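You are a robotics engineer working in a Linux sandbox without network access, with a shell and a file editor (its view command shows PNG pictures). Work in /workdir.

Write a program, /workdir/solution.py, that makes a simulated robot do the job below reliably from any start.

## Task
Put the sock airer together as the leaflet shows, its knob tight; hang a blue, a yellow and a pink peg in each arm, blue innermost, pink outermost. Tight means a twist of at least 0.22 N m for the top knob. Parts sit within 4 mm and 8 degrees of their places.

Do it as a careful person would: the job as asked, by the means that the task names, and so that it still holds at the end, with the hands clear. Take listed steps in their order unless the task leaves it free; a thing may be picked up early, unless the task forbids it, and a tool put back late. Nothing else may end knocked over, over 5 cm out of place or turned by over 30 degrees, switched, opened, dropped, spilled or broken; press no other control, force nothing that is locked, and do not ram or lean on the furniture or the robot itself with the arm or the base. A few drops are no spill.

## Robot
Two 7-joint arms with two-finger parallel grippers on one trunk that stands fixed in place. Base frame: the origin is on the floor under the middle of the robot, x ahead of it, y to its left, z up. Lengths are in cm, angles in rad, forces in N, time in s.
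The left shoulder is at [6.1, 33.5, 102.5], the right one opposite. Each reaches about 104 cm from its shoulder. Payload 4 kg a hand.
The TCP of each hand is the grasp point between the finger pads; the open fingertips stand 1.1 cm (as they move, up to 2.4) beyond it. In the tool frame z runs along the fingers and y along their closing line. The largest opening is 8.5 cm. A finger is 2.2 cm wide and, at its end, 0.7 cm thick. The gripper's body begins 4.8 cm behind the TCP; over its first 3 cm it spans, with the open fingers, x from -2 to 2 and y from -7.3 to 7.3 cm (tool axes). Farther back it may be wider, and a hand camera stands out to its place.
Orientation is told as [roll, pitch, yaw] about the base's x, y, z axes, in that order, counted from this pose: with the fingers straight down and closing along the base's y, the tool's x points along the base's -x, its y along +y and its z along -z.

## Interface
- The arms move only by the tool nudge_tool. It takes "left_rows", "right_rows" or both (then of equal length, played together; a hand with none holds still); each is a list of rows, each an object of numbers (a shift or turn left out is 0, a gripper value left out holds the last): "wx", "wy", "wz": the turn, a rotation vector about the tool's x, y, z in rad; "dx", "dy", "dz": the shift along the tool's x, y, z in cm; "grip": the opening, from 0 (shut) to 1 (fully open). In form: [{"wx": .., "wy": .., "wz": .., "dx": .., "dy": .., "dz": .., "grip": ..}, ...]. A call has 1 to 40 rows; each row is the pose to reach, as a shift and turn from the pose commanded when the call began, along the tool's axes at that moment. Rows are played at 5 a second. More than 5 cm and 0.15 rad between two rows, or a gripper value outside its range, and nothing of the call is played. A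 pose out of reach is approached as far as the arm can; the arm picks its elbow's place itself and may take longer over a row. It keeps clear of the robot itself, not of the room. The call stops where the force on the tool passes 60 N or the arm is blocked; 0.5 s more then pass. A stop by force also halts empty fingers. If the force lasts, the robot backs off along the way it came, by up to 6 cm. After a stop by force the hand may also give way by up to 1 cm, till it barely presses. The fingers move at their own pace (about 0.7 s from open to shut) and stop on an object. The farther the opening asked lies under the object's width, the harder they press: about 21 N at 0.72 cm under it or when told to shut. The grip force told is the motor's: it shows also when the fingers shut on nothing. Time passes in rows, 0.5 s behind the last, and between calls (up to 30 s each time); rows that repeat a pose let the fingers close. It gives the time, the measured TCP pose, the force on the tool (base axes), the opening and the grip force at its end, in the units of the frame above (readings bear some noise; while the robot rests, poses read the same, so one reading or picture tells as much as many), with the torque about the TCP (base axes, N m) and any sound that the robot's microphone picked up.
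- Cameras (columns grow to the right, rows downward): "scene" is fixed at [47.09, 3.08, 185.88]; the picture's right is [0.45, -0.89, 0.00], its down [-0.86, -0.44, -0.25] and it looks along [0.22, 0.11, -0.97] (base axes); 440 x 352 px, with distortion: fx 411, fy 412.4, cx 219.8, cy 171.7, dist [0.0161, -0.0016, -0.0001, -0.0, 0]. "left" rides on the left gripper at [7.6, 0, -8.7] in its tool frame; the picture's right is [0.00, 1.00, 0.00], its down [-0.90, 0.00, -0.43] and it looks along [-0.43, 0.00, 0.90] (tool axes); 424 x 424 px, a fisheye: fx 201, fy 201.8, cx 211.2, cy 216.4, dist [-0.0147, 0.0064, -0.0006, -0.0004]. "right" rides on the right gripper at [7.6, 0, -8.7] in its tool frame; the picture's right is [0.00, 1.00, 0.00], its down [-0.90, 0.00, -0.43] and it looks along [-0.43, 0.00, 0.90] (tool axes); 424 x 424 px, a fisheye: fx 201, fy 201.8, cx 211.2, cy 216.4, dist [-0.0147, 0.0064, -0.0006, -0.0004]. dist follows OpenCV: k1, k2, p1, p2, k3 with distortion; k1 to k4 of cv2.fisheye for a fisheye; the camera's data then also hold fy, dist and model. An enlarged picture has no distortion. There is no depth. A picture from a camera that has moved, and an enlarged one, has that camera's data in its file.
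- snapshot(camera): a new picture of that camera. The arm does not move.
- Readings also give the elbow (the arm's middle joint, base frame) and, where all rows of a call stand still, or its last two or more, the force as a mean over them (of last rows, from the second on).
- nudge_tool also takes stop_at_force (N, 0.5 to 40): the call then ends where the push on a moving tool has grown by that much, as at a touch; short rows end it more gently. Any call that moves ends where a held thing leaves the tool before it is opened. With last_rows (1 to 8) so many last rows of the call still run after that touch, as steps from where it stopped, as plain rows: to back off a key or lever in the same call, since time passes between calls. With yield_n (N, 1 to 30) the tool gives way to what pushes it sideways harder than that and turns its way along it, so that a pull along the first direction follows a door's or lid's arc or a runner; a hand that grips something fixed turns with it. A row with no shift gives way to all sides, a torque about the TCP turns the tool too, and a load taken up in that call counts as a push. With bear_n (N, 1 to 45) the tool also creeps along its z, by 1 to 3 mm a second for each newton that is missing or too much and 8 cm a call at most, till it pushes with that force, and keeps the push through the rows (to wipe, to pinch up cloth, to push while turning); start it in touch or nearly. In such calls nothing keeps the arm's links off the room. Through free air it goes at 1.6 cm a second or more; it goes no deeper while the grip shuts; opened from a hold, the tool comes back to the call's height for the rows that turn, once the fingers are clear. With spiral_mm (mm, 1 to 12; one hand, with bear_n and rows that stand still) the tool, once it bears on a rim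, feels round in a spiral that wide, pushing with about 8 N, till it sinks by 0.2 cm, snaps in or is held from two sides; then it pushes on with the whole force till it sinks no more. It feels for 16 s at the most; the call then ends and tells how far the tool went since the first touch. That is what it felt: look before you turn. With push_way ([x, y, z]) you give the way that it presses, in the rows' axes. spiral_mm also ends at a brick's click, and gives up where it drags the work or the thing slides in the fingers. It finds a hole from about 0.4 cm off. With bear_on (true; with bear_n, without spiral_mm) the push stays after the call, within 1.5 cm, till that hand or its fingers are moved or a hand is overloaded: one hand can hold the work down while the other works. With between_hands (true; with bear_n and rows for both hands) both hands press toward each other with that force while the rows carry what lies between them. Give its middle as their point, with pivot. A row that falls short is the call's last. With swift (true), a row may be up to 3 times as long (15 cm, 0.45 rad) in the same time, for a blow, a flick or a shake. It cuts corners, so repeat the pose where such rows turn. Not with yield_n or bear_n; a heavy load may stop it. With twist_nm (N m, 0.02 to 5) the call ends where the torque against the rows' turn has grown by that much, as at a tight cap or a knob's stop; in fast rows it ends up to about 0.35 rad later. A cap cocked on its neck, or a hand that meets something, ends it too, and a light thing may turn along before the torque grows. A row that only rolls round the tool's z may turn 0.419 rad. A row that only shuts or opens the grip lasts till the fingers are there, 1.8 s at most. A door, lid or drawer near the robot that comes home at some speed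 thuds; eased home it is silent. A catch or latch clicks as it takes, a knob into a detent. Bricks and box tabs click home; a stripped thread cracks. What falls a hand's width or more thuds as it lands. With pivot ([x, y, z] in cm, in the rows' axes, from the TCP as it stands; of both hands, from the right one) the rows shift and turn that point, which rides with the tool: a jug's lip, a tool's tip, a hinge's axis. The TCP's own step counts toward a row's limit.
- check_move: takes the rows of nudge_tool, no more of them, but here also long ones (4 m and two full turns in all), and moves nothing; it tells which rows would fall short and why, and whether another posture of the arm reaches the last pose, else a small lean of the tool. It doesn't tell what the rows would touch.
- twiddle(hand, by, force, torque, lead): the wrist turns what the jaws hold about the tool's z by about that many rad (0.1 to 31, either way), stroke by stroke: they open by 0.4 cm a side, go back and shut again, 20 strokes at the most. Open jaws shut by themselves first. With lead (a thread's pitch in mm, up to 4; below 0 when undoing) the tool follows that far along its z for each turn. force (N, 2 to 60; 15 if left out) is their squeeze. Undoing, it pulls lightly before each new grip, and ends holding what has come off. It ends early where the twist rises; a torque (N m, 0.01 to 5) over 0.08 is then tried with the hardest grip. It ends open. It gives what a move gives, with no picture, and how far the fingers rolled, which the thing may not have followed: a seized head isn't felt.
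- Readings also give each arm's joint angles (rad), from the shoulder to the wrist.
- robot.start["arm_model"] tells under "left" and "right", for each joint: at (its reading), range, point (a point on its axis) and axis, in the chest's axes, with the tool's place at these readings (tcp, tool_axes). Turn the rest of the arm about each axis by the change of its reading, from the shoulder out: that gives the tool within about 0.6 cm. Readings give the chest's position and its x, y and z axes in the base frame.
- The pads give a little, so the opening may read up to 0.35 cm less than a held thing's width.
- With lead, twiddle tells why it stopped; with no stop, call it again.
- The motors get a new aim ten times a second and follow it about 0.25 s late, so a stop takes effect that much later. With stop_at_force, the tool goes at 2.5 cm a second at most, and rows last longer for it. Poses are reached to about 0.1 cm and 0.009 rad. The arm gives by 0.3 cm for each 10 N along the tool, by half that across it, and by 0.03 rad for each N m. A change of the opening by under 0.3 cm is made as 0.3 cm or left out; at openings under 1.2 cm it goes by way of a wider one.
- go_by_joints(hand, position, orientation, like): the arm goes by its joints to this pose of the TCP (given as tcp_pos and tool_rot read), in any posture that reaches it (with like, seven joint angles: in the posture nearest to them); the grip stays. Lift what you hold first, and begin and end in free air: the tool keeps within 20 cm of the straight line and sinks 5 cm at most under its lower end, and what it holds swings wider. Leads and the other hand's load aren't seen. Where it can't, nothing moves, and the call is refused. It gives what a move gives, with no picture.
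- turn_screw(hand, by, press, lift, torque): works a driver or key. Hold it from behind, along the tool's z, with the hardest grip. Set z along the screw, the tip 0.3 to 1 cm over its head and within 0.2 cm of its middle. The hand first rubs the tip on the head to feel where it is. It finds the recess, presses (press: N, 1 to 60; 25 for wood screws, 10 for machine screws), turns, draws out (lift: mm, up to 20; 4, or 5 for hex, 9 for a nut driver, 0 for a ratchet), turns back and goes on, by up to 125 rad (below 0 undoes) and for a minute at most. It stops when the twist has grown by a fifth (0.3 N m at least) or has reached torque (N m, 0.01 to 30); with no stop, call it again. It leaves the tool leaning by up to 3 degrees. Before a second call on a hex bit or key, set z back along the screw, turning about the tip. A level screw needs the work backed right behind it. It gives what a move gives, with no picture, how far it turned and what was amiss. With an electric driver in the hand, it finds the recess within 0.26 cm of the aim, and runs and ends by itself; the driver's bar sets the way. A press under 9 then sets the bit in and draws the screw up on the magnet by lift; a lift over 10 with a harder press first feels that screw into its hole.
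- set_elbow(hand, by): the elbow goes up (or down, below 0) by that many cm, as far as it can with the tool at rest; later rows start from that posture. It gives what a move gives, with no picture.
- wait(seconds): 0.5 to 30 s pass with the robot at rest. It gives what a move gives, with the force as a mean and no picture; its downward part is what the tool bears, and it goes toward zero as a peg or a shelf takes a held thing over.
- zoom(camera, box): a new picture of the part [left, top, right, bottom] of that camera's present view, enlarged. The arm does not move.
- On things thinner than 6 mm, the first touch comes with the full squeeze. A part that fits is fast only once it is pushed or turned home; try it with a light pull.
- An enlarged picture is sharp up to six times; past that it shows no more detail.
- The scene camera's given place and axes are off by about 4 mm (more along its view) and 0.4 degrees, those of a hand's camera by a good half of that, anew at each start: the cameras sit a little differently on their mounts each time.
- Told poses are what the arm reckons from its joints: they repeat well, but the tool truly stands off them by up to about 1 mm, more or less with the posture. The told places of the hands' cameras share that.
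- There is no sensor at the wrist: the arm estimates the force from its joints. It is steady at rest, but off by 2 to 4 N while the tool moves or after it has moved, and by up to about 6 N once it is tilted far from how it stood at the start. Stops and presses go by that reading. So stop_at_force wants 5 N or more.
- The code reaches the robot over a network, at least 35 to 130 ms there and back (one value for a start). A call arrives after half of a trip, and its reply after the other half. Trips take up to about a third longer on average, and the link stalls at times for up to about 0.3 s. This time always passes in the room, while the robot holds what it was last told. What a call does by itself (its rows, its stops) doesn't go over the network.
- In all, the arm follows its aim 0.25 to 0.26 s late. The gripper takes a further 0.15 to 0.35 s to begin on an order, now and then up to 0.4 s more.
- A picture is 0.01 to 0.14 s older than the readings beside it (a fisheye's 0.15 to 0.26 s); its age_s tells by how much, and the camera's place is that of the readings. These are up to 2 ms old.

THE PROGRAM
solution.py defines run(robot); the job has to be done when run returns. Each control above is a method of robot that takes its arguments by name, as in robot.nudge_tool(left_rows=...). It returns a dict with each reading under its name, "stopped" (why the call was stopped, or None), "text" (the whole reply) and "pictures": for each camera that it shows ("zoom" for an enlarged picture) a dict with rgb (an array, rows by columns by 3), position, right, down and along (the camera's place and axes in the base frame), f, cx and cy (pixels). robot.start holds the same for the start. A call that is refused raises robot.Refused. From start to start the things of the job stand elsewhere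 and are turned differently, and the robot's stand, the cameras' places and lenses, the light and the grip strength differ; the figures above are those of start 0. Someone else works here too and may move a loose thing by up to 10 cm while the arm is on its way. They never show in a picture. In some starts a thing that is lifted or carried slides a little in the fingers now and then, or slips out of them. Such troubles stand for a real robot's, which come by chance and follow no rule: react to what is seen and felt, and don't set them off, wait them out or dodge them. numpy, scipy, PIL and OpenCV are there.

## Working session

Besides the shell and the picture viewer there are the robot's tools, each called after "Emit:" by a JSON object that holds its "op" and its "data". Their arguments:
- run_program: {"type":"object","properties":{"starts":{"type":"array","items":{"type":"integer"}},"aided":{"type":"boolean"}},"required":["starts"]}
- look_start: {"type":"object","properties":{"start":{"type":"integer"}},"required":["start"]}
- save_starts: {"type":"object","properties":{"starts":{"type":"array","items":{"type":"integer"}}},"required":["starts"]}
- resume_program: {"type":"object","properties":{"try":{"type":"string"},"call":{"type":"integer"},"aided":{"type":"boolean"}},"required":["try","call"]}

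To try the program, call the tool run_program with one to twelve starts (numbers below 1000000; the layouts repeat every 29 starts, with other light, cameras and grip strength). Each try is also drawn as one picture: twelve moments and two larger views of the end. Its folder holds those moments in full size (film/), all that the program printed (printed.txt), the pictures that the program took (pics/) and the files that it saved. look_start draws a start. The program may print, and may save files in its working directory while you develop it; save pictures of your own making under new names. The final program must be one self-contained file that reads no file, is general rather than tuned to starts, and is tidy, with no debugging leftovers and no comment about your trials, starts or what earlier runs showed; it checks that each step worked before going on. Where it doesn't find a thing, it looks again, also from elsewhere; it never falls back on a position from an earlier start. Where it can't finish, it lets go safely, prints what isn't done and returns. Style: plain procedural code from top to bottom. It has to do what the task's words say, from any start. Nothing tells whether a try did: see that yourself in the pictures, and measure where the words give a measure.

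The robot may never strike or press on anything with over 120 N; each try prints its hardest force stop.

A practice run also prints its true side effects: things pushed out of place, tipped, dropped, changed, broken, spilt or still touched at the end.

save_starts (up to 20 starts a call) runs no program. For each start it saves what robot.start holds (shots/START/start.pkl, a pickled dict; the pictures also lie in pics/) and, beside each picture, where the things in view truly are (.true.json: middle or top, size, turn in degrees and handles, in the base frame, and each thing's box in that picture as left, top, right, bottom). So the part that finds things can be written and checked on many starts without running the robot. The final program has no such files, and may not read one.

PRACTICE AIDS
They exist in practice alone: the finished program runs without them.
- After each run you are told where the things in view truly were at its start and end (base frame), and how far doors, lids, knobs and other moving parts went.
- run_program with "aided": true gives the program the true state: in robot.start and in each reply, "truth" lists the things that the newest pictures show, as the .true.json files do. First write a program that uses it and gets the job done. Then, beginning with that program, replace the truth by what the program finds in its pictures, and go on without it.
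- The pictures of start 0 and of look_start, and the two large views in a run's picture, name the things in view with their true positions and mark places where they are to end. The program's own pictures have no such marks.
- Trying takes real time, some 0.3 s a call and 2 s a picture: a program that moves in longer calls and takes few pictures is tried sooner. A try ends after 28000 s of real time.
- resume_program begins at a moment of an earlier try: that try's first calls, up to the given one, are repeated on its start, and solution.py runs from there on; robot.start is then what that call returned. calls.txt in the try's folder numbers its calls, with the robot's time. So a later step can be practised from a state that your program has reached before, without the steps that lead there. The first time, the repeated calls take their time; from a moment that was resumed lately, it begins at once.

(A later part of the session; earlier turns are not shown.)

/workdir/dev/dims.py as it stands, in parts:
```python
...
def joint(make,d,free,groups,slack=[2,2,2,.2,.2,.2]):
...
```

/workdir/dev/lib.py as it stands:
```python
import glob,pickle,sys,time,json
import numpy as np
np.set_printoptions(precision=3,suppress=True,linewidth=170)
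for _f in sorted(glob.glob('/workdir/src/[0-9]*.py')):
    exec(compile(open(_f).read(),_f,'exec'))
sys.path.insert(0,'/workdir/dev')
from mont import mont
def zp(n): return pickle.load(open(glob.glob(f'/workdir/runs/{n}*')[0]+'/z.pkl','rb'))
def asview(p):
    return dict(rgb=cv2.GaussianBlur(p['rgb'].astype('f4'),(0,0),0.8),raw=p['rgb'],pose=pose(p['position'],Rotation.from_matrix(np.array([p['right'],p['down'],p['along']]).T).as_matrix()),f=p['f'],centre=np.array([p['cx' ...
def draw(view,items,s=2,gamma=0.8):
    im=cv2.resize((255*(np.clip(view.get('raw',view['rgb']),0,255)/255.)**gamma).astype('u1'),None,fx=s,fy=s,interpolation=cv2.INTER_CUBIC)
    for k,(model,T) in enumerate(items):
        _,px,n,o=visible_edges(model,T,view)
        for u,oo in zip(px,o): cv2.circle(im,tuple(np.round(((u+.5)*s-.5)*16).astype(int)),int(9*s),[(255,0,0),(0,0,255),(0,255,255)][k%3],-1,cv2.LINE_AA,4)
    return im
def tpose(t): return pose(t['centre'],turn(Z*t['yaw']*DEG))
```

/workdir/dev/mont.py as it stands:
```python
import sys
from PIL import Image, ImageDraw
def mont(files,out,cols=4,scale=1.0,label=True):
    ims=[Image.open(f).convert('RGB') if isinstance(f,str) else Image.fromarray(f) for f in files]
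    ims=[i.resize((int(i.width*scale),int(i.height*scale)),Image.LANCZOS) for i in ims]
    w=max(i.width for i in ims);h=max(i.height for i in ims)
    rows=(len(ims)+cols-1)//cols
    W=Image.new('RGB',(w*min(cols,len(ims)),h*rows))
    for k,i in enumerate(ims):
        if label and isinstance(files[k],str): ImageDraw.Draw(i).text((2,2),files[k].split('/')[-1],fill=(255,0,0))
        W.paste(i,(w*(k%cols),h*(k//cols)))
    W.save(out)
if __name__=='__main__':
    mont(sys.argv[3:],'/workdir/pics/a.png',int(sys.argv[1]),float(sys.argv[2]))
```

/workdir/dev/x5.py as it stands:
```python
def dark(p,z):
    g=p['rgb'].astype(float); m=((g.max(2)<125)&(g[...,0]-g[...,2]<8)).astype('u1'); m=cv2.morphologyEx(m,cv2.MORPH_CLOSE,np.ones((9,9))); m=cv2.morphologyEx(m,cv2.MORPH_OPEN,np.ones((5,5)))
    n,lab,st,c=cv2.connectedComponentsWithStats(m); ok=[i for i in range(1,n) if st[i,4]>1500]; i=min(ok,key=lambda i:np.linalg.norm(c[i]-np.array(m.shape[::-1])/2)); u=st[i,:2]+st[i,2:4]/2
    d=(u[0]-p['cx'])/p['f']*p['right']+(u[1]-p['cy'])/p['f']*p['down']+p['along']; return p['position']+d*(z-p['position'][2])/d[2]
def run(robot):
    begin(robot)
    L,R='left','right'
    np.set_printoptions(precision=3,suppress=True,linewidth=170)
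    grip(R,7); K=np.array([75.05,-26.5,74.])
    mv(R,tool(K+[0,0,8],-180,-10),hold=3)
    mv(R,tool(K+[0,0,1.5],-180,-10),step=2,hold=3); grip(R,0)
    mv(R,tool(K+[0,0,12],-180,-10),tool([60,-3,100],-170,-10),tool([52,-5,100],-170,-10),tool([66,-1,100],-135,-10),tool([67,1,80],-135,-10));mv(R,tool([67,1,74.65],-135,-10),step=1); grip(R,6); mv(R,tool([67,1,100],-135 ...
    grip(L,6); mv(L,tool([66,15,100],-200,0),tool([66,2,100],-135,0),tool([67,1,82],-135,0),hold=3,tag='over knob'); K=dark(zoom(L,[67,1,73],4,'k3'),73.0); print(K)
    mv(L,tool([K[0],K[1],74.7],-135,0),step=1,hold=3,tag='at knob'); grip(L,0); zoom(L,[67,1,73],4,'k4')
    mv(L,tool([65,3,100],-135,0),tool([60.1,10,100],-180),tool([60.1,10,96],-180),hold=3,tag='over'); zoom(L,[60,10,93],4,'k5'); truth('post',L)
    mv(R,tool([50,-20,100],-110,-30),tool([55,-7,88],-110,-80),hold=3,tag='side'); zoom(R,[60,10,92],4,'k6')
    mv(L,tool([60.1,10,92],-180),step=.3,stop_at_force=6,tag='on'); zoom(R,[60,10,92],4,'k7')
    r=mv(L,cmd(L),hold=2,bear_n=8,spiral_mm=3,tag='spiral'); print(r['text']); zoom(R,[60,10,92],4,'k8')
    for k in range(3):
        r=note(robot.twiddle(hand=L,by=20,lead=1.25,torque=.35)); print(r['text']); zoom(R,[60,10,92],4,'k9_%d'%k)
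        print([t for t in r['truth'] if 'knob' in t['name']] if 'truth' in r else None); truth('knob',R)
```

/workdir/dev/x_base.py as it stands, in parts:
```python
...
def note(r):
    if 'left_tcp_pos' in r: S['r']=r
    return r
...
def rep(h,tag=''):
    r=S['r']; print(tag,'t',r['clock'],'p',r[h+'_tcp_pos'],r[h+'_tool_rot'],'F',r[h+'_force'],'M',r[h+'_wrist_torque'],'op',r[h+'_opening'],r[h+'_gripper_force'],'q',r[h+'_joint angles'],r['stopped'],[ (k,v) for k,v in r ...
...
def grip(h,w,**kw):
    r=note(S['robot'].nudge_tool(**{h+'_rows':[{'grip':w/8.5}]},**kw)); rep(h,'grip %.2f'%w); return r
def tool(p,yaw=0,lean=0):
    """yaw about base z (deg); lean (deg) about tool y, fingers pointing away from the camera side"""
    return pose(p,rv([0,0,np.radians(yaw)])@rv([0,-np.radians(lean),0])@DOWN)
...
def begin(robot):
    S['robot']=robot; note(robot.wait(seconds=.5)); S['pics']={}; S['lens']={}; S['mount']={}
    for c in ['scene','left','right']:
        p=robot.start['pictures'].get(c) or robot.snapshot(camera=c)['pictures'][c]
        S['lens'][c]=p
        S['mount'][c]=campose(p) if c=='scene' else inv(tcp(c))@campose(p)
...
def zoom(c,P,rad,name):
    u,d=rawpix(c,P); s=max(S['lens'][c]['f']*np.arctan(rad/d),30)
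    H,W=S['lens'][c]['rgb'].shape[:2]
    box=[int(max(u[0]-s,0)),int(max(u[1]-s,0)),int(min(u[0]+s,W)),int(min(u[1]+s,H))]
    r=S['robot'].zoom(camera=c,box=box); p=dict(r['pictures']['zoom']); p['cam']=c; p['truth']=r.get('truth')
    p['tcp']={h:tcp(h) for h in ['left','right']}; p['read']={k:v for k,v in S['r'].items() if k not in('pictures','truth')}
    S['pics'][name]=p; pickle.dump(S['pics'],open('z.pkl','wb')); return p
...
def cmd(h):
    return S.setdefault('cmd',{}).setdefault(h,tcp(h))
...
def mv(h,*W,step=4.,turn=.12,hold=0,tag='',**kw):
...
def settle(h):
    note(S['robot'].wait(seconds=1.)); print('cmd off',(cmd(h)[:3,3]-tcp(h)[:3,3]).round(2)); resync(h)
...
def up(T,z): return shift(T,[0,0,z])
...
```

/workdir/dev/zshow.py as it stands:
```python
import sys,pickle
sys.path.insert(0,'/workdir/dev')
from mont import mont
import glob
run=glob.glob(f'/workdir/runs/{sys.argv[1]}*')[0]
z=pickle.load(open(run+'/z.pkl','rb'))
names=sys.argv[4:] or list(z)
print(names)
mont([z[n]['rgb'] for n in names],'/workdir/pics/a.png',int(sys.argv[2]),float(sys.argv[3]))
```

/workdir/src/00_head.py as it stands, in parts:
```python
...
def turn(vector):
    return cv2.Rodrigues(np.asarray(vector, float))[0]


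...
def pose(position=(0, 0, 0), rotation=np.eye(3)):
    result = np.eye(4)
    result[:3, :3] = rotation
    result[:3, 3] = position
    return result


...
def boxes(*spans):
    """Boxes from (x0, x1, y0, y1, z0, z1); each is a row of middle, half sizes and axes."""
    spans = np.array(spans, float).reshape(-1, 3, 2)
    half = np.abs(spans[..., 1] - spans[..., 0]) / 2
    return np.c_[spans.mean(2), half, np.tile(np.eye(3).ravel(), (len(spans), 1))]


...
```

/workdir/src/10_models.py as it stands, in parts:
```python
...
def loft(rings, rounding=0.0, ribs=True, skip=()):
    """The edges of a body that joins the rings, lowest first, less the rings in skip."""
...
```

View /workdir/pics/a.png

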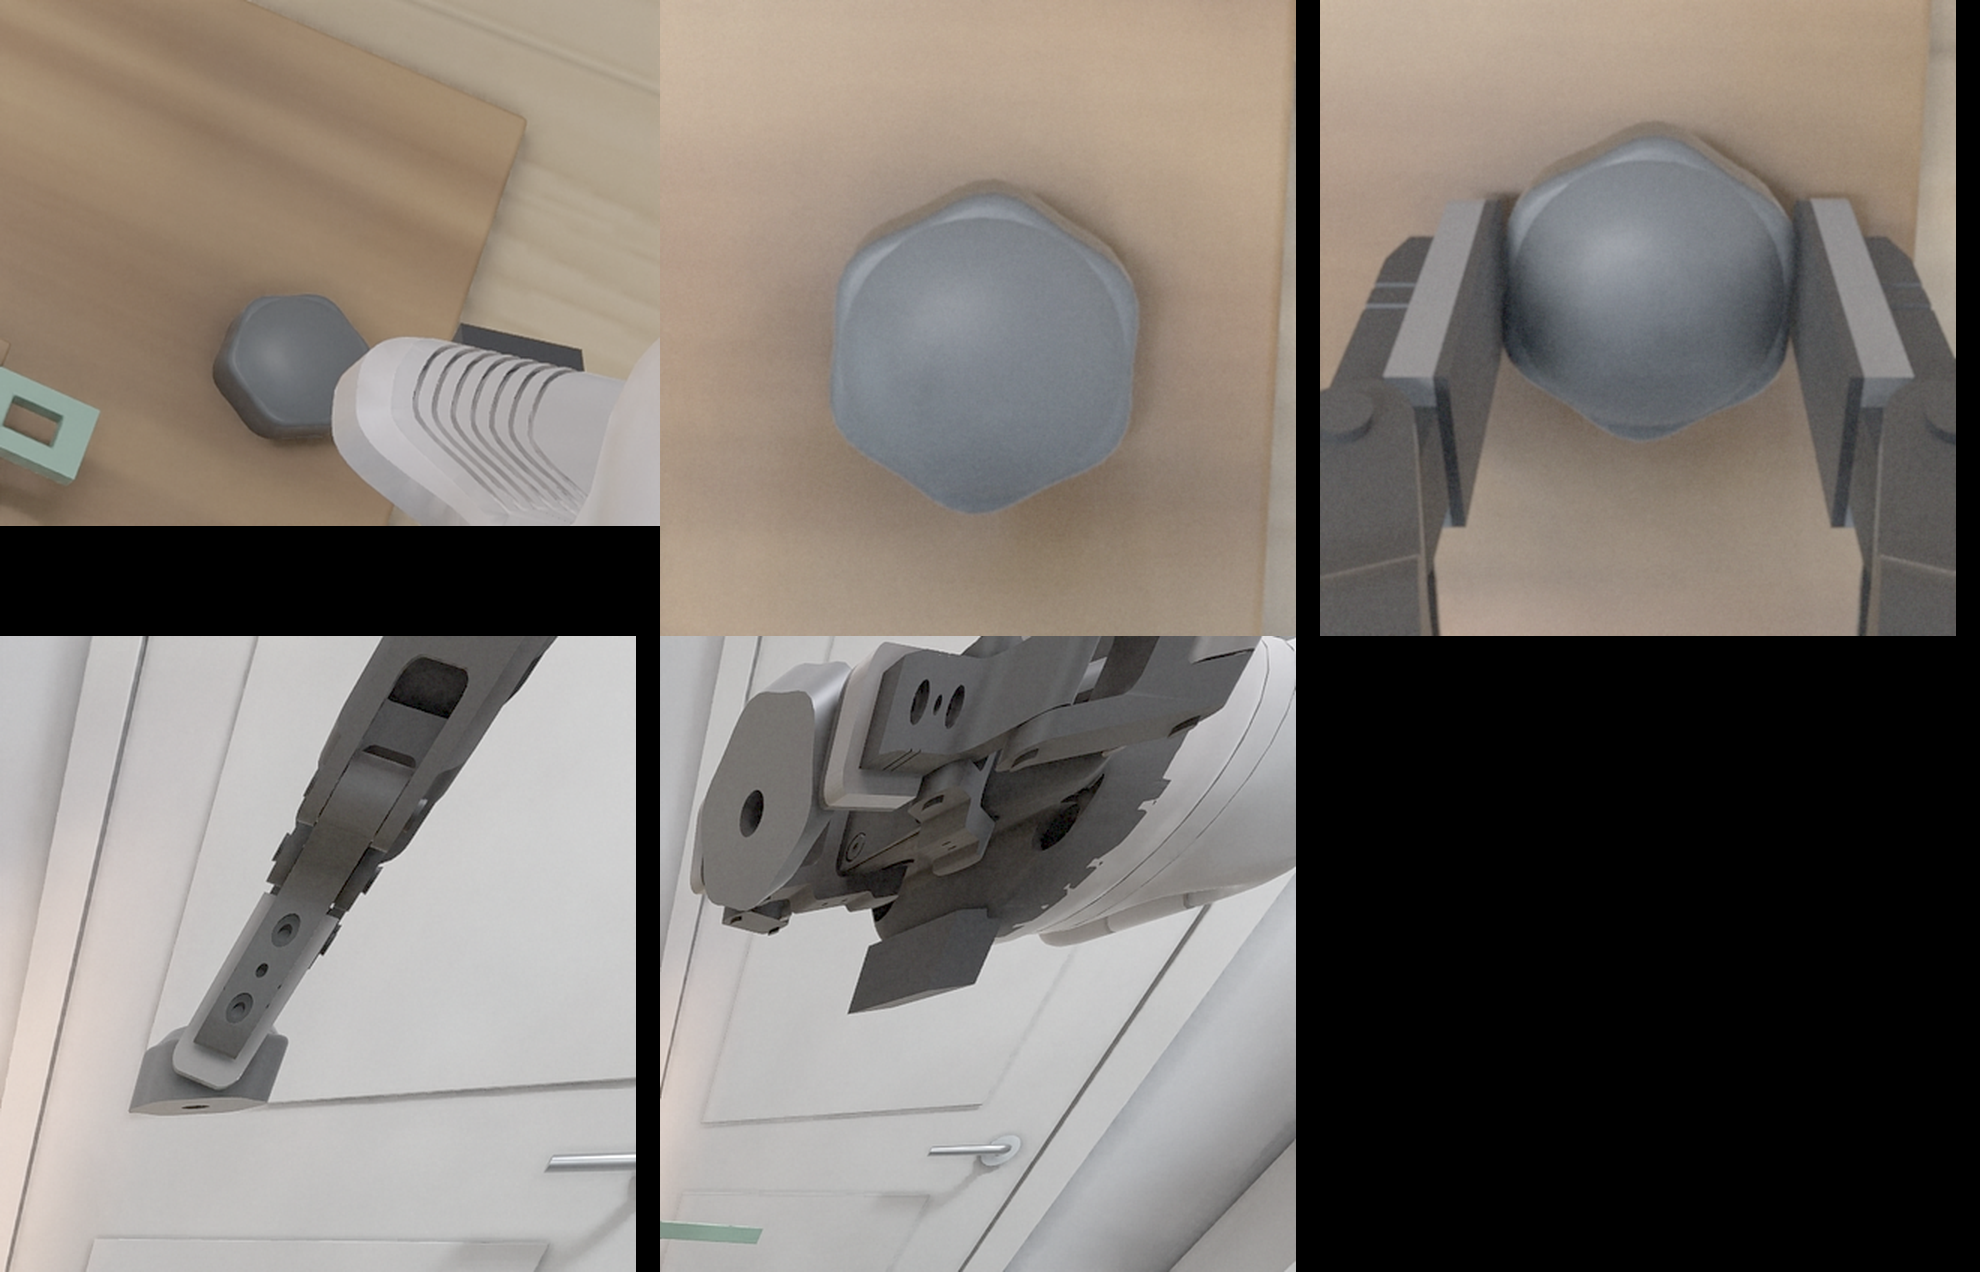

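```bash
cd /workdir; python3 - <<'E'
s=open('dev/x5.py').read()
s=s.replace("mv(R,tool(K+[0,0,8],-180,-10),hold=3)\n","mv(R,tool(K+[0,0,8],-180,-10),hold=3); K=dark(zoom(R,K,7,'k1'),74); print(K)\n")
s=s.replace("step=2,hold=3); grip(R,0)\n","step=2,hold=3); zoom(R,K,5,'k2a'); grip(R,0); zoom(R,K,5,'k2')\n")
open('dev/x5.py','w').write(s)
E
cat dev/x_base.py dev/x5.py > solution.py
```

```text
(no output)
```

Emit:
{"op": "resume_program", "data": {"try": "008_start1", "call": 115, "aided": true}}

```text
start 1: the program crashed; ended at 256 s after 18 calls; force stops 0; side effects: none; picture: runs/010_start1/film.png
truly, at the start (base frame, cm): airer foot middle [78.5, 14.6, 74.6], turned -59.0 degrees; square post middle [83.0, 41.6, 81.8], turned -80.0 degrees; square hub middle [80.3, -11.8, 74.0], turned -82.0 degrees; slotted arm middle [66.7, 46.5, 74.7], turned -80.0 degrees; slotted arm middle [74.1, 45.3, 74.7], turned 85.0 degrees; slotted arm middle [65.0, -14.4, 74.7], turned -92.0 degrees; slotted arm middle [70.5, -14.6, 74.7], turned -92.0 degrees; pink airer peg middle [57.9, 52.7, 75.9], turned -80.0 degrees; blue airer peg middle [58.7, 48.6, 75.9], turned -80.0 degrees; yellow airer peg middle [59.4, 44.4, 75.9], turned -80.0 degrees; yellow airer peg middle [60.2, 40.3, 75.9], turned -80.0 degrees; pink airer peg middle [60.9, 36.2, 75.9], turned -80.0 degrees; blue airer peg middle [61.7, 32.0, 75.9], turned -80.0 degrees; yellow airer peg middle [57.8, -6.3, 75.9], turned -92.0 degrees; pink airer peg middle [57.6, -10.5, 75.9], turned -92.0 degrees; blue airer peg middle [57.4, -14.7, 75.9], turned -92.0 degrees
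truly, at the end (base frame, cm): airer foot middle [60.1, 10.0, 74.6], turned -45.0 degrees; square post middle [60.1, 10.0, 83.1], turned -45.0 degrees; square hub middle [60.1, 10.0, 88.8], turned -45.0 degrees; slotted arm middle [66.7, 46.5, 74.7], turned -80.0 degrees; slotted arm middle [65.7, 15.7, 89.2], turned 45.0 degrees; slotted arm middle [54.4, 4.3, 89.2], turned -135.0 degrees; slotted arm middle [70.5, -14.6, 74.7], turned -92.0 degrees; pink airer peg middle [57.9, 52.7, 75.9], turned -80.0 degrees; blue airer peg middle [58.7, 48.6, 75.9], turned -80.0 degrees; yellow airer peg middle [59.4, 44.4, 75.9], turned -80.0 degrees; yellow airer peg middle [60.2, 40.3, 75.9], turned -80.0 degrees; pink airer peg middle [60.9, 36.2, 75.9], turned -80.0 degrees; blue airer peg middle [61.7, 32.0, 75.9], turned -80.0 degrees; yellow airer peg middle [57.8, -6.3, 75.9], turned -92.0 degrees; pink airer peg middle [57.6, -10.5, 75.9], turned -92.0 degrees; blue airer peg middle [57.4, -14.7, 75.9], turned -92.0 degrees
grip 7.00 t 229.1 p [75.1, -26.57, 91.91] [0.0, 0.349, 3.136] F [-0.5, 0.6, 1.6] M [-0.13, 0.09, 0.2] op 7.01 0.1 q [0.173, 0.778, 0.131, 1.166, -0.075, 0.855, -0.061] None []
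[ 75.282 -26.602  74.   ]
grip 0.00 t 235.0 p [75.23, -26.58, 75.51] [0.0, 0.175, -3.142] F [-3.7, -1.7, 2.1] M [0.2, -0.31, 0.03] op 0.0 20.7 q [0.141, 1.084, 0.103, 1.028, -0.098, 0.86, -0.044] None []
grip 6.00 t 244.6 p [66.99, 0.92, 74.62] [0.002, 0.171, -2.36] F [-1.6, -1.1, 0.7] M [-0.1, -0.24, -0.1] op 6.05 0.1 q [0.452, 1.114, -0.077, 0.995, 0.026, 0.871, 0.284] None []
grip 6.00 t 249.9 p [55.06, 44.96, 97.99] [0.0, 0.004, -2.972] F [0.1, 0.3, -0.4] M [0.08, 0.02, -0.03] op 6.0 0.2 q [-0.367, 0.525, -0.202, 1.382, 0.106, 1.241, -0.014] None []
err [ 0.12  0.07 -0.08] [0.001 0.004 0.003] real 4.2 over knob t 255.9 p [67.12, 1.07, 81.92] [-0.003, -0.002, -2.353] F [-1.4, -0.4, 0.5] M [0.01, -0.17, -0.14] op 6.0 0.1 q [0.445, 1.155, -0.124, 0.637, 0.115, 1.358, -1.309] None []
Traceback (most recent call last):
  File "solution.py", line 106, in run
    grip(L,6); mv(L,tool([66,15,100],-200,0),tool([66,2,100],-135,0),tool([67,1,82],-135,0),hold=3,tag='over knob'); K=dark(zoom(L,[67,1,73],4,'k3'),73.0); print(K)
                                                                                                                       ~~~~^^^^^^^^^^^^^^^^^^^^^^^^^^^^^^^
  File "solution.py", line 96, in dark
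    n,lab,st,c=cv2.connectedComponentsWithStats(m); ok=[i for i in range(1,n) if st[i,4]>1500]; i=min(ok,key=lambda i:np.linalg.norm(c[i]-np.array(m.shape[::-1])/2)); u=st[i,:2]+st[i,2:4]/2
                                                                                                  ~~~^^^^^^^^^^^^^^^^^^^^^^^^^^^^^^^^^^^^^^^^^^^^^^^^^^^^^^^^^^^^^^^^
ValueError: min() iterable argument is empty
```

```bash
cd /workdir; python3 dev/zshow.py 010 4 1.1
```

```text
['k1', 'k2a', 'k2', 'k3']
```

View /workdir/pics/a.png

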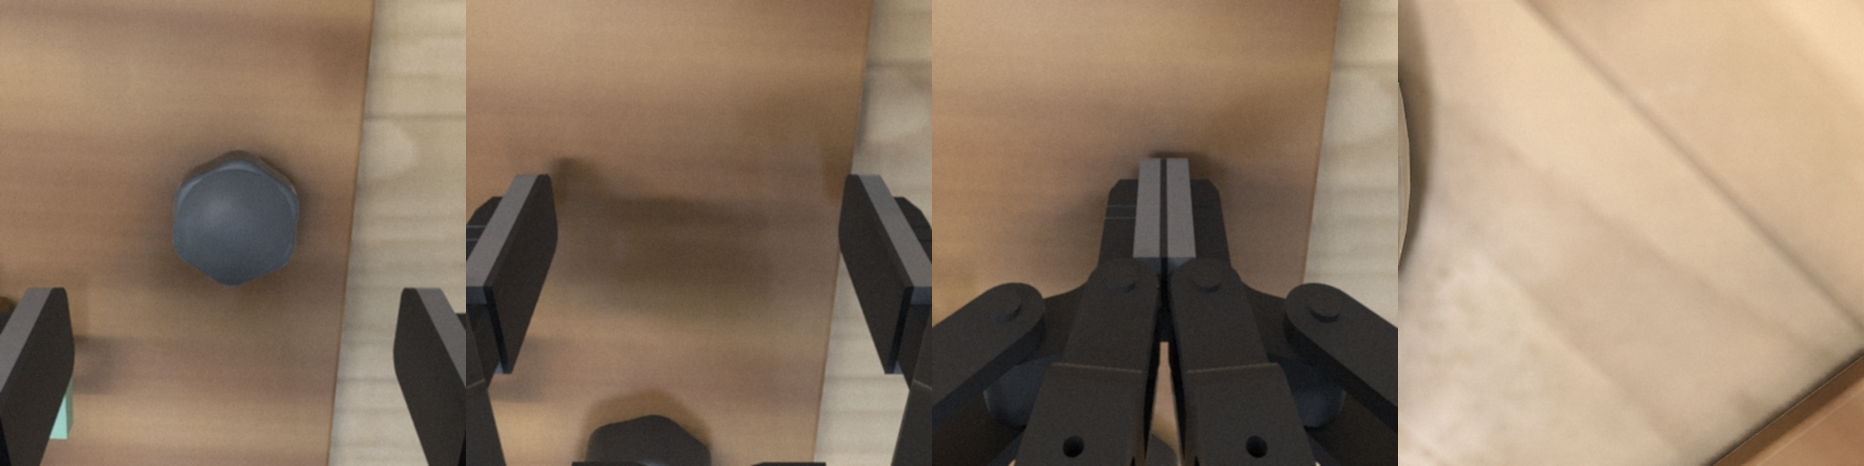

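```bash
cd /workdir; python3 - <<'E'
s=open('dev/x5.py').read()
s=s.replace("zoom(R,K,5,'k2a'); grip(R,0)","zoom(R,K,5,'k2a'); mv(R,tool(K+[-5,0,8],-180,-10),hold=3); K=dark(zoom(R,K+[-5,0,0],5,'k1b'),74); print(K); mv(R,tool(K+[0,0,1.5],-180,-10),step=2,hold=3); grip(R,0)")
open('dev/x5.py','w').write(s)
E
cat dev/x_base.py dev/x5.py > solution.py
```

```text
(no output)
```

Emit:
{"op": "resume_program", "data": {"try": "008_start1", "call": 115, "aided": true}}

```text
start 1: the program ran to its end; ended at 323 s after 42 calls; force stops 0; side effects: airer knob on the floor; airer post is still touched; picture: runs/011_start1/film.png
truly, at the start (base frame, cm): airer foot middle [78.5, 14.6, 74.6], turned -59.0 degrees; square post middle [83.0, 41.6, 81.8], turned -80.0 degrees; square hub middle [80.3, -11.8, 74.0], turned -82.0 degrees; slotted arm middle [66.7, 46.5, 74.7], turned -80.0 degrees; slotted arm middle [74.1, 45.3, 74.7], turned 85.0 degrees; slotted arm middle [65.0, -14.4, 74.7], turned -92.0 degrees; slotted arm middle [70.5, -14.6, 74.7], turned -92.0 degrees; pink airer peg middle [57.9, 52.7, 75.9], turned -80.0 degrees; blue airer peg middle [58.7, 48.6, 75.9], turned -80.0 degrees; yellow airer peg middle [59.4, 44.4, 75.9], turned -80.0 degrees; yellow airer peg middle [60.2, 40.3, 75.9], turned -80.0 degrees; pink airer peg middle [60.9, 36.2, 75.9], turned -80.0 degrees; blue airer peg middle [61.7, 32.0, 75.9], turned -80.0 degrees; yellow airer peg middle [57.8, -6.3, 75.9], turned -92.0 degrees; pink airer peg middle [57.6, -10.5, 75.9], turned -92.0 degrees; blue airer peg middle [57.4, -14.7, 75.9], turned -92.0 degrees
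truly, at the end (base frame, cm): airer foot middle [60.1, 10.0, 74.6], turned -45.0 degrees; square post middle [60.0, 10.0, 83.1], turned -45.0 degrees; square hub middle [60.0, 10.0, 88.8], turned -45.0 degrees; slotted arm middle [66.7, 46.5, 74.7], turned -80.0 degrees; slotted arm middle [65.7, 15.7, 89.2], turned 45.0 degrees; slotted arm middle [54.4, 4.3, 89.2], turned -135.0 degrees; slotted arm middle [70.5, -14.6, 74.7], turned -92.0 degrees; pink airer peg middle [57.9, 52.7, 75.9], turned -80.0 degrees; blue airer peg middle [58.7, 48.6, 75.9], turned -80.0 degrees; yellow airer peg middle [59.4, 44.4, 75.9], turned -80.0 degrees; yellow airer peg middle [60.2, 40.3, 75.9], turned -80.0 degrees; pink airer peg middle [60.9, 36.2, 75.9], turned -80.0 degrees; blue airer peg middle [61.7, 32.0, 75.9], turned -80.0 degrees; yellow airer peg middle [57.8, -6.3, 75.9], turned -92.0 degrees; pink airer peg middle [57.6, -10.5, 75.9], turned -92.0 degrees; blue airer peg middle [57.4, -14.7, 75.9], turned -92.0 degrees
e: [0.7, 1.3, 0.5]
left_mean force: [0.72, 1.28, 1.39]
left_wrist_torque: [-0.19, 0.14, -0.16]
left_opening: 0.0
left_gripper_force: 22.1
left_joint angles: [0.271, 0.771, -0.29, 1.066, 0.209, 1.337, -0.014]
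left_elbow: [34.3, 25.71, 132.81]
right_tcp_pos: [55.01, -7.04, 87.97]
right_tool_rot: [0.016, 1.393, -1.906]
right_force: [-3.6, 2.8, -1.6]
right_mean force: [-3.53, 2.8, -1.58]
right_wrist_torque: [-0.03, 0.1, -0.46]
right_opening: 5.95
right_gripper_force: 0.0
right_joint angles: [-0.831, 1.674, -1.309, 2.012, -1.096, 0.012, 2.878]
right_elbow: [33.5, -64.6, 98.8]
chest position: [0.01, 0.02, 102.46]
chest axes: [[1.0, 0.0, 0.0], [0.0, 1.0, 0.0], [0.0, 0.0, 1.0]]
heard: thud, thud
fingers rolled: 3.665
strokes: 2
stopped: the grip shut on nothing
[]
TRUE []
clock: 320.3
left_tcp_pos: [60.19, 9.86, 94.48]
left_tool_rot: [-0.003, -0.007, 2.625]
left_force: [0.7, 1.3, 0.3]
left_mean force: [0.65, 1.3, 0.4]
left_wrist_torque: [-0.16, 0.15, -0.17]
left_opening: 0.0
left_gripper_force: 22.0
left_joint angles: [0.271, 0.771, -0.29, 1.066, 0.209, 1.337, -0.014]
left_elbow: [34.3, 25.71, 132.81]
right_tcp_pos: [55.01, -7.04, 87.97]
right_tool_rot: [0.016, 1.393, -1.906]
right_force: [-3.6, 2.8, -1.5]
right_mean force: [-3.54, 2.8, -1.56]
right_wrist_torque: [-0.03, 0.09, -0.44]
right_opening: 5.95
right_gripper_force: 0.0
right_joint angles: [-0.831, 1.674, -1.309, 2.012, -1.096, 0.012, 2.878]
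right_elbow: [33.5, -64.6, 98.8]
chest position: [0.01, 0.02, 102.46]
chest axes: [[1.0, 0.0, 0.0], [0.0, 1.0, 0.0], [0.0, 0.0, 1.0]]
fingers rolled: 0.0
strokes: 0
stopped: the jaws are shut, and hold nothing
[]
TRUE []
clock: 322.7
left_tcp_pos: [60.19, 9.86, 94.48]
left_tool_rot: [-0.003, -0.007, 2.625]
left_force: [0.7, 1.3, 0.3]
left_mean force: [0.67, 1.33, 0.37]
left_wrist_torque: [-0.17, 0.15, -0.17]
left_opening: 0.0
left_gripper_force: 21.8
left_joint angles: [0.271, 0.771, -0.29, 1.066, 0.209, 1.337, -0.014]
left_elbow: [34.3, 25.71, 132.81]
right_tcp_pos: [55.01, -7.04, 87.97]
right_tool_rot: [0.016, 1.393, -1.906]
right_force: [-3.5, 2.9, -1.6]
right_mean force: [-3.56, 2.81, -1.56]
right_wrist_torque: [-0.03, 0.09, -0.44]
right_opening: 5.95
right_gripper_force: 0.1
right_joint angles: [-0.831, 1.674, -1.309, 2.012, -1.096, 0.012, 2.878]
right_elbow: [33.5, -64.6, 98.8]
chest position: [0.01, 0.02, 102.46]
chest axes: [[1.0, 0.0, 0.0], [0.0, 1.0, 0.0], [0.0, 0.0, 1.0]]
fingers rolled: 0.0
strokes: 0
stopped: the jaws are shut, and hold nothing
[]
TRUE []
```

```bash
cd /workdir; grep -v -E '^(right_|chest|left_(el|jo|me))' runs/011_start1/printed.txt | cut -c1-400 | head -50; python3 dev/zshow.py 011 5 .9; sed -n '115,$p' runs/011_start1/calls.txt
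```

```text
grip 7.00 t 229.1 p [75.1, -26.57, 91.91] [0.0, 0.349, 3.136] F [-0.5, 0.6, 1.5] M [-0.12, 0.09, 0.2] op 7.01 0.1 q [0.173, 0.778, 0.131, 1.166, -0.075, 0.855, -0.061] None []
[ 75.273 -26.611  74.   ]
[ 66.348 -24.978  74.   ]
grip 0.00 t 239.2 p [66.33, -24.99, 75.53] [0.002, 0.176, -3.14] F [-3.6, -0.4, 1.3] M [0.04, -0.39, -0.04] op 4.03 26.7 q [0.199, 0.911, 0.098, 1.449, -0.091, 0.611, -0.073] None []
grip 6.00 t 248.0 p [67.01, 0.95, 74.72] [0.003, 0.173, -2.356] F [0.2, -1.6, 2.1] M [0.14, -0.07, -0.02] op 5.95 0.1 q [0.454, 1.112, -0.077, 0.997, 0.026, 0.867, 0.288] None []
grip 6.00 t 253.7 p [55.04, 44.98, 97.96] [0.001, 0.003, -2.972] F [-0.6, -0.2, 0.0] M [0.11, -0.16, 0.0] op 6.0 0.0 q [-0.367, 0.525, -0.202, 1.384, 0.106, 1.239, -0.014] None []
err [ 0.13  0.06 -0.08] [0.001 0.001 0.007] real 4.4 over knob t 259.7 p [67.13, 1.06, 81.92] [-0.002, 0.0, -2.349] F [0.1, 0.2, 0.7] M [0.1, 0.06, 0.05] op 6.0 0.1 q [0.445, 1.154, -0.127, 0.641, 0.119, 1.354, -1.314] None []
[66.559  0.847 73.   ]
err [0.2  0.03 0.3 ] [0.004 0.001 0.007] real 2.9 at knob t 262.7 p [66.76, 0.88, 75.0] [-0.004, 0.002, -2.349] F [0.5, -0.3, 6.0] M [0.21, 0.07, 0.09] op 6.05 1.0 q [0.45, 1.22, -0.115, 0.717, 0.117, 1.211, -1.323] None []
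grip 0.00 t 264.6 p [66.74, 0.95, 74.61] [0.0, 0.0, -2.349] F [-0.2, -0.2, 1.1] M [0.18, 0.02, 0.05] op 4.03 26.2 q [0.449, 1.222, -0.115, 0.728, 0.117, 1.197, -1.323] None []
err [ 0.12  0.04 -0.02] [0.002 0.002 0.007] real 5.9 over t 269.2 p [60.22, 10.04, 95.98] [-0.002, -0.002, -3.135] F [0.3, 0.2, -0.1] M [0.09, 0.07, 0.11] op 4.03 26.6 q [0.267, 0.757, -0.291, 1.044, 0.204, 1.368, -0.529] None []
TRUE [('square post', [60.1, 10.0, 83.1], -45.0, 0)]
err [ 0.   -0.04 -0.03] [-0.004 -0.001 -0.002] real 5.5 side t 273.4 p [55.0, -7.04, 87.97] [0.014, 1.393, -1.908] F [-3.9, 1.6, -2.0] M [-0.01, 0.09, -0.48] op 5.95 0.0 q [-0.831, 1.674, -1.309, 2.012, -1.101, 0.012, 2.883] None []
err [0.21 0.   2.71] [0.002 0.002 0.007] real 3.0 on t 275.7 p [60.31, 10.0, 94.71] [-0.002, -0.002, -3.135] F [0.4, 1.0, 0.2] M [-0.03, 0.13, 0.1] op 4.03 26.6 q [0.269, 0.768, -0.286, 1.065, 0.204, 1.337, -0.532] stopped in row 7 (left hand): the force on the tool changed by as much as was asked; the commanded pose now lies on the row's line, as far along as the tool got []
err [ 0.05 -0.21 -0.02] [ 0.001 -0.007 -0.015] real 34.4 spiral t 293.1 p [60.36, 9.79, 94.69] [-0.003, 0.005, 3.133] F [0.7, 0.5, 8.5] M [0.21, 0.17, -0.03] op 4.03 27.0 q [0.281, 0.766, -0.269, 1.066, 0.195, 1.33, -0.515] None [('the left tool went since the first touch', [0.03, -0.21, 0.01])]
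clock: 293.1
left_tcp_pos: [60.36, 9.79, 94.69]
left_tool_rot: [-0.003, 0.005, 3.133]
left_force: [0.7, 0.5, 8.5]
left_wrist_torque: [0.21, 0.17, -0.03]
left_opening: 4.03
left_gripper_force: 27.0
left joints allow a turn about the tool's z of: [4.014, -2.967]
the left tool went since the first touch: [0.03, -0.21, 0.01]
clock: 317.8
left_tcp_pos: [60.18, 9.86, 94.48]
left_tool_rot: [-0.003, -0.007, 2.625]
left_force: [0.7, 1.3, 0.5]
left_wrist_torque: [-0.19, 0.14, -0.16]
left_opening: 0.0
left_gripper_force: 22.1
heard: thud, thud
fingers rolled: 3.665
strokes: 2
stopped: the grip shut on nothing
[]
TRUE []
clock: 320.3
left_tcp_pos: [60.19, 9.86, 94.48]
left_tool_rot: [-0.003, -0.007, 2.625]
left_force: [0.7, 1.3, 0.3]
left_wrist_torque: [-0.16, 0.15, -0.17]
left_opening: 0.0
left_gripper_force: 22.0
fingers rolled: 0.0
strokes: 0
stopped: the jaws are shut, and hold nothing
[]
TRUE []
clock: 322.7
['k1', 'k2a', 'k1b', 'k2', 'k3', 'k4', 'k5', 'k6', 'k7', 'k8', 'k9_0', 'k9_1', 'k9_2']
115 226.1 s nudge_tool
116 227.2 s wait
117 227.3 s snapshot
118 227.5 s snapshot
119 227.6 s snapshot
120 229.1 s nudge_tool
121 230.9 s nudge_tool
122 231.0 s zoom
123 233.1 s nudge_tool
124 233.2 s zoom
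125 235.0 s nudge_tool
126 235.2 s zoom
127 237.2 s nudge_tool
128 239.2 s nudge_tool
129 239.3 s zoom
130 244.9 s nudge_tool
131 246.8 s nudge_tool
132 248.0 s nudge_tool
133 252.2 s nudge_tool
134 253.7 s nudge_tool
135 259.7 s nudge_tool
136 259.9 s zoom
137 262.7 s nudge_tool
138 264.6 s nudge_tool
139 264.7 s zoom
140 269.2 s nudge_tool
141 269.3 s zoom
142 269.5 s snapshot
143 273.4 s nudge_tool
144 273.6 s zoom
145 275.7 s nudge_tool
146 275.8 s zoom
147 293.1 s nudge_tool
148 293.2 s zoom
149 317.8 s twiddle
150 317.9 s zoom
151 318.1 s snapshot
152 320.3 s twiddle
153 320.4 s zoom
154 320.5 s snapshot
155 322.7 s twiddle
156 322.8 s zoom
157 322.9 s snapshot
```

View /workdir/pics/a.png

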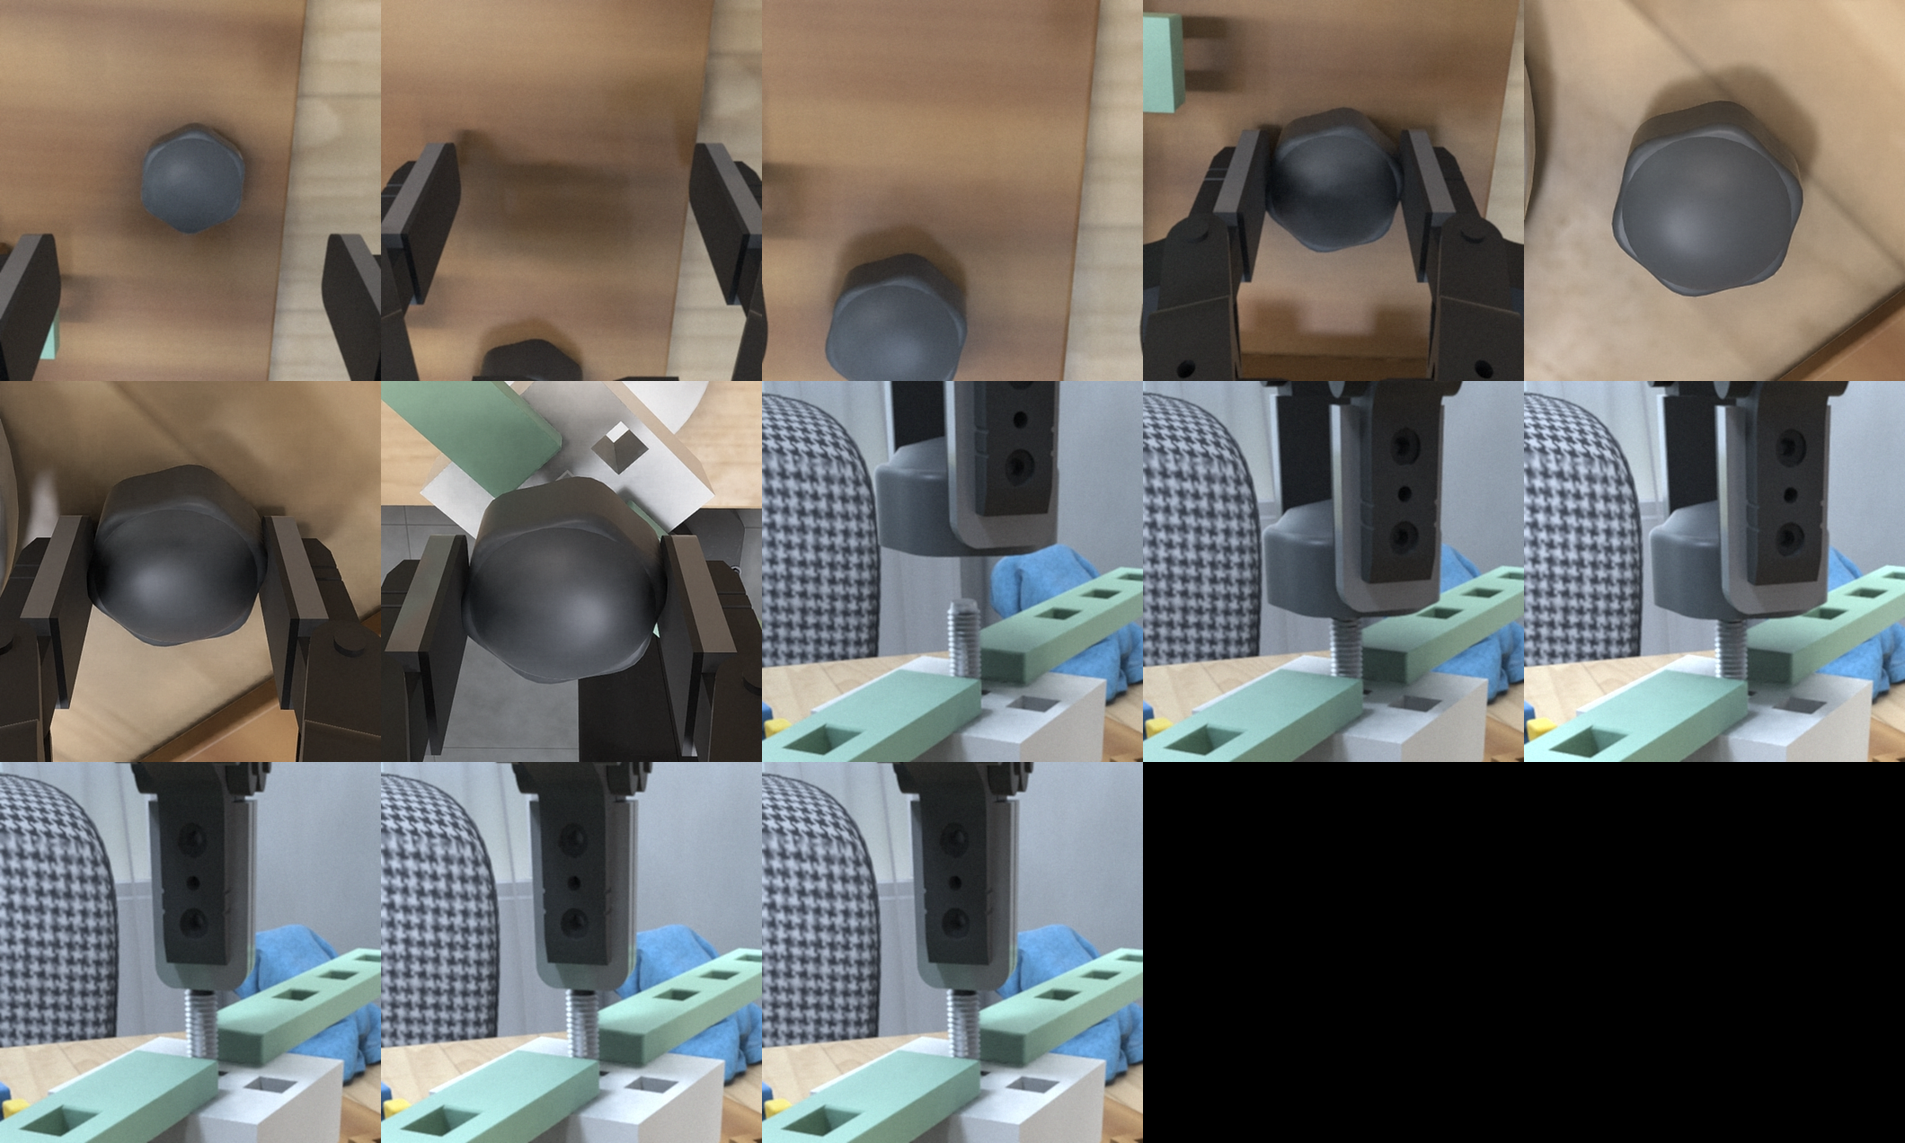

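```bash
cd /workdir; sed -n '1,/^z3,z4/p' dev/dims.py | head -n -1 > dev/dimlib.py; cat > dev/dims2.py <<'E'
from dimlib import *
z=zp('011'); z8=zp('008')
P=lambda c,y:pose(c,turn(Z*y*DEG)); V=lambda z,n:[asview(z[n])]
def knob(d):
    a=(np.arange(72)+.5)*2*np.pi/72; r=d['r']+d['l']*np.cos(6*a)
    ring=lambda z,i:np.c_[(r-i)*np.cos(a),(r-i)*np.sin(a),a*0+z]
    e=[loft([ring(0,0),ring(1,0)],ribs=False,skip=(1,)),loft([ring(0,.15),ring(d['h']-.15,.15)],.15,skip=(0,))]
    return dict(edges=np.concatenate(e),core=boxes((-1.3,1.3,-1.3,1.3,0.1,d['h'])))
d=dict(r=2.0,l=.09,h=1.7)
o=[]
o+=joint(knob,d,['l','h'],[(P([75.25,-26.5,72.9],-4),V(z8,'k1')),(P([75.2,-26.5,72.9],-4),V(z8,'k2'))]+[(max((fit(knob(d),P(c,y),V(z,n),[1,1,1,.01,.01,.2],(25,15,10,6,4,2)) for y in range(0,60,10)),key=lambda r:r[1])[0],V(z,n)) for c,n in [([66.6,-25,72.9],'k2'),([67,1.2,72],'k3'),([67,1.2,72],'k4'),([60.7,10,93.3],'k5')]],[2,2,2,.01,.01,.1])
for n in ['k6','k7']: print(z[n]['position'],z[n]['f'],z[n]['tcp']['left'][:3,3])
mont(o,'pics/a.png',3,1.2)
E
python3 dev/dims2.py
```

```text
knob {'l': '0.088(0.002)', 'h': '1.579(0.017)'}
   [ 75.319 -26.49   72.944] [-0.13  0.93 -4.55] 0.82
   [ 75.342 -26.553  72.792] [-0.75  2.13 -4.46] 0.71
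   [ 65.846 -24.965  72.843] [ 0.18  0.75 45.48] 0.76
   [66.62   0.912 71.888] [-0.38 -0.57 30.17] 0.88
   [66.597  1.02  71.884] [-0.73  0.47 30.41] 0.79
   [60.184 10.186 93.245] [-0.05  0.81 45.15] 0.79
[ 52.46 -13.75  96.9 ] 1064.8 [60.24 10.03 95.94]
[ 52.46 -13.75  96.9 ] 1064.8 [60.31 10.   94.71]
```

View /workdir/pics/a.png

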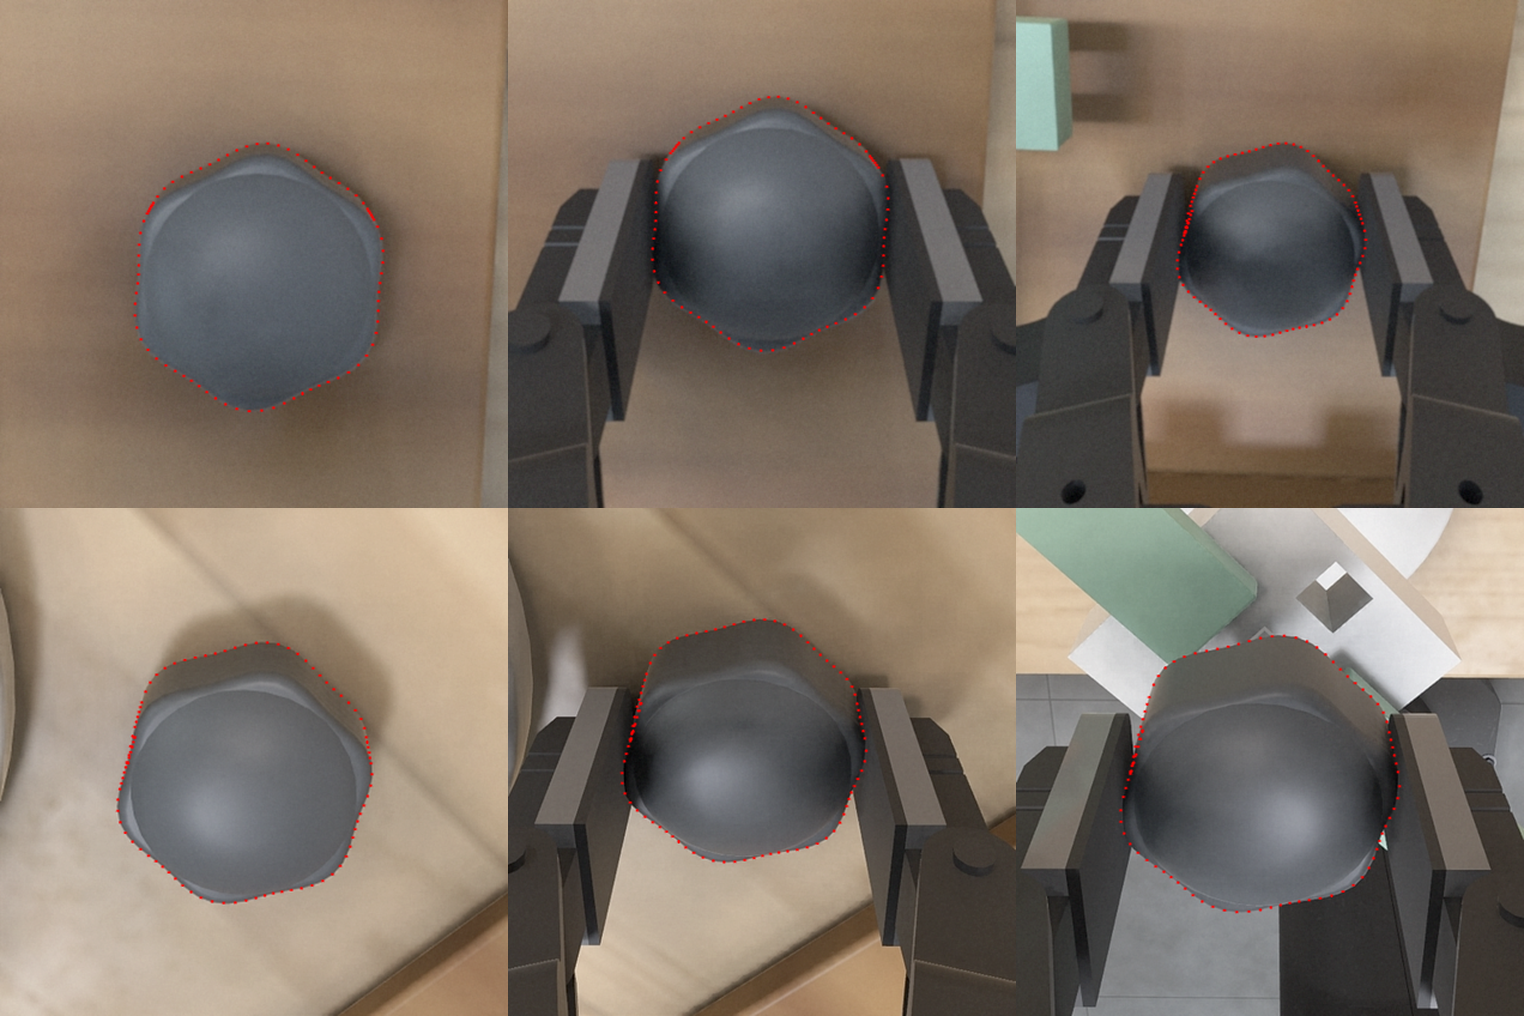

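```bash
cd /workdir; cat > dev/x6.py <<'E'
def run(robot):
    begin(robot)
    L,R='left','right'
    np.set_printoptions(precision=3,suppress=True,linewidth=170)
    mv(L,tool([60.08,10,95.6],-180),hold=3,tag='centre')
    mv(L,tool([60.08,10,95.6],-90),hold=3,tag='back')
    mv(L,tool([60.08,10,92],-90),step=.2,stop_at_force=6,tag='on'); zoom(R,[60,10,92],4,'k7')
    for k in range(4):
        r=note(robot.nudge_tool(left_rows=[{'wz':.15*(i+1)} for i in range(6)],bear_n=8)); rep(L,'roll'); zoom(R,[60,10,92],4,'k8_%d'%k)
    settle(L)
    mv(L,up(cmd(L),.8),step=.1,stop_at_force=6,tag='pull'); zoom(R,[60,10,92],4,'pull')
E
cat dev/x_base.py dev/x6.py > solution.py
```

```text
(no output)
```

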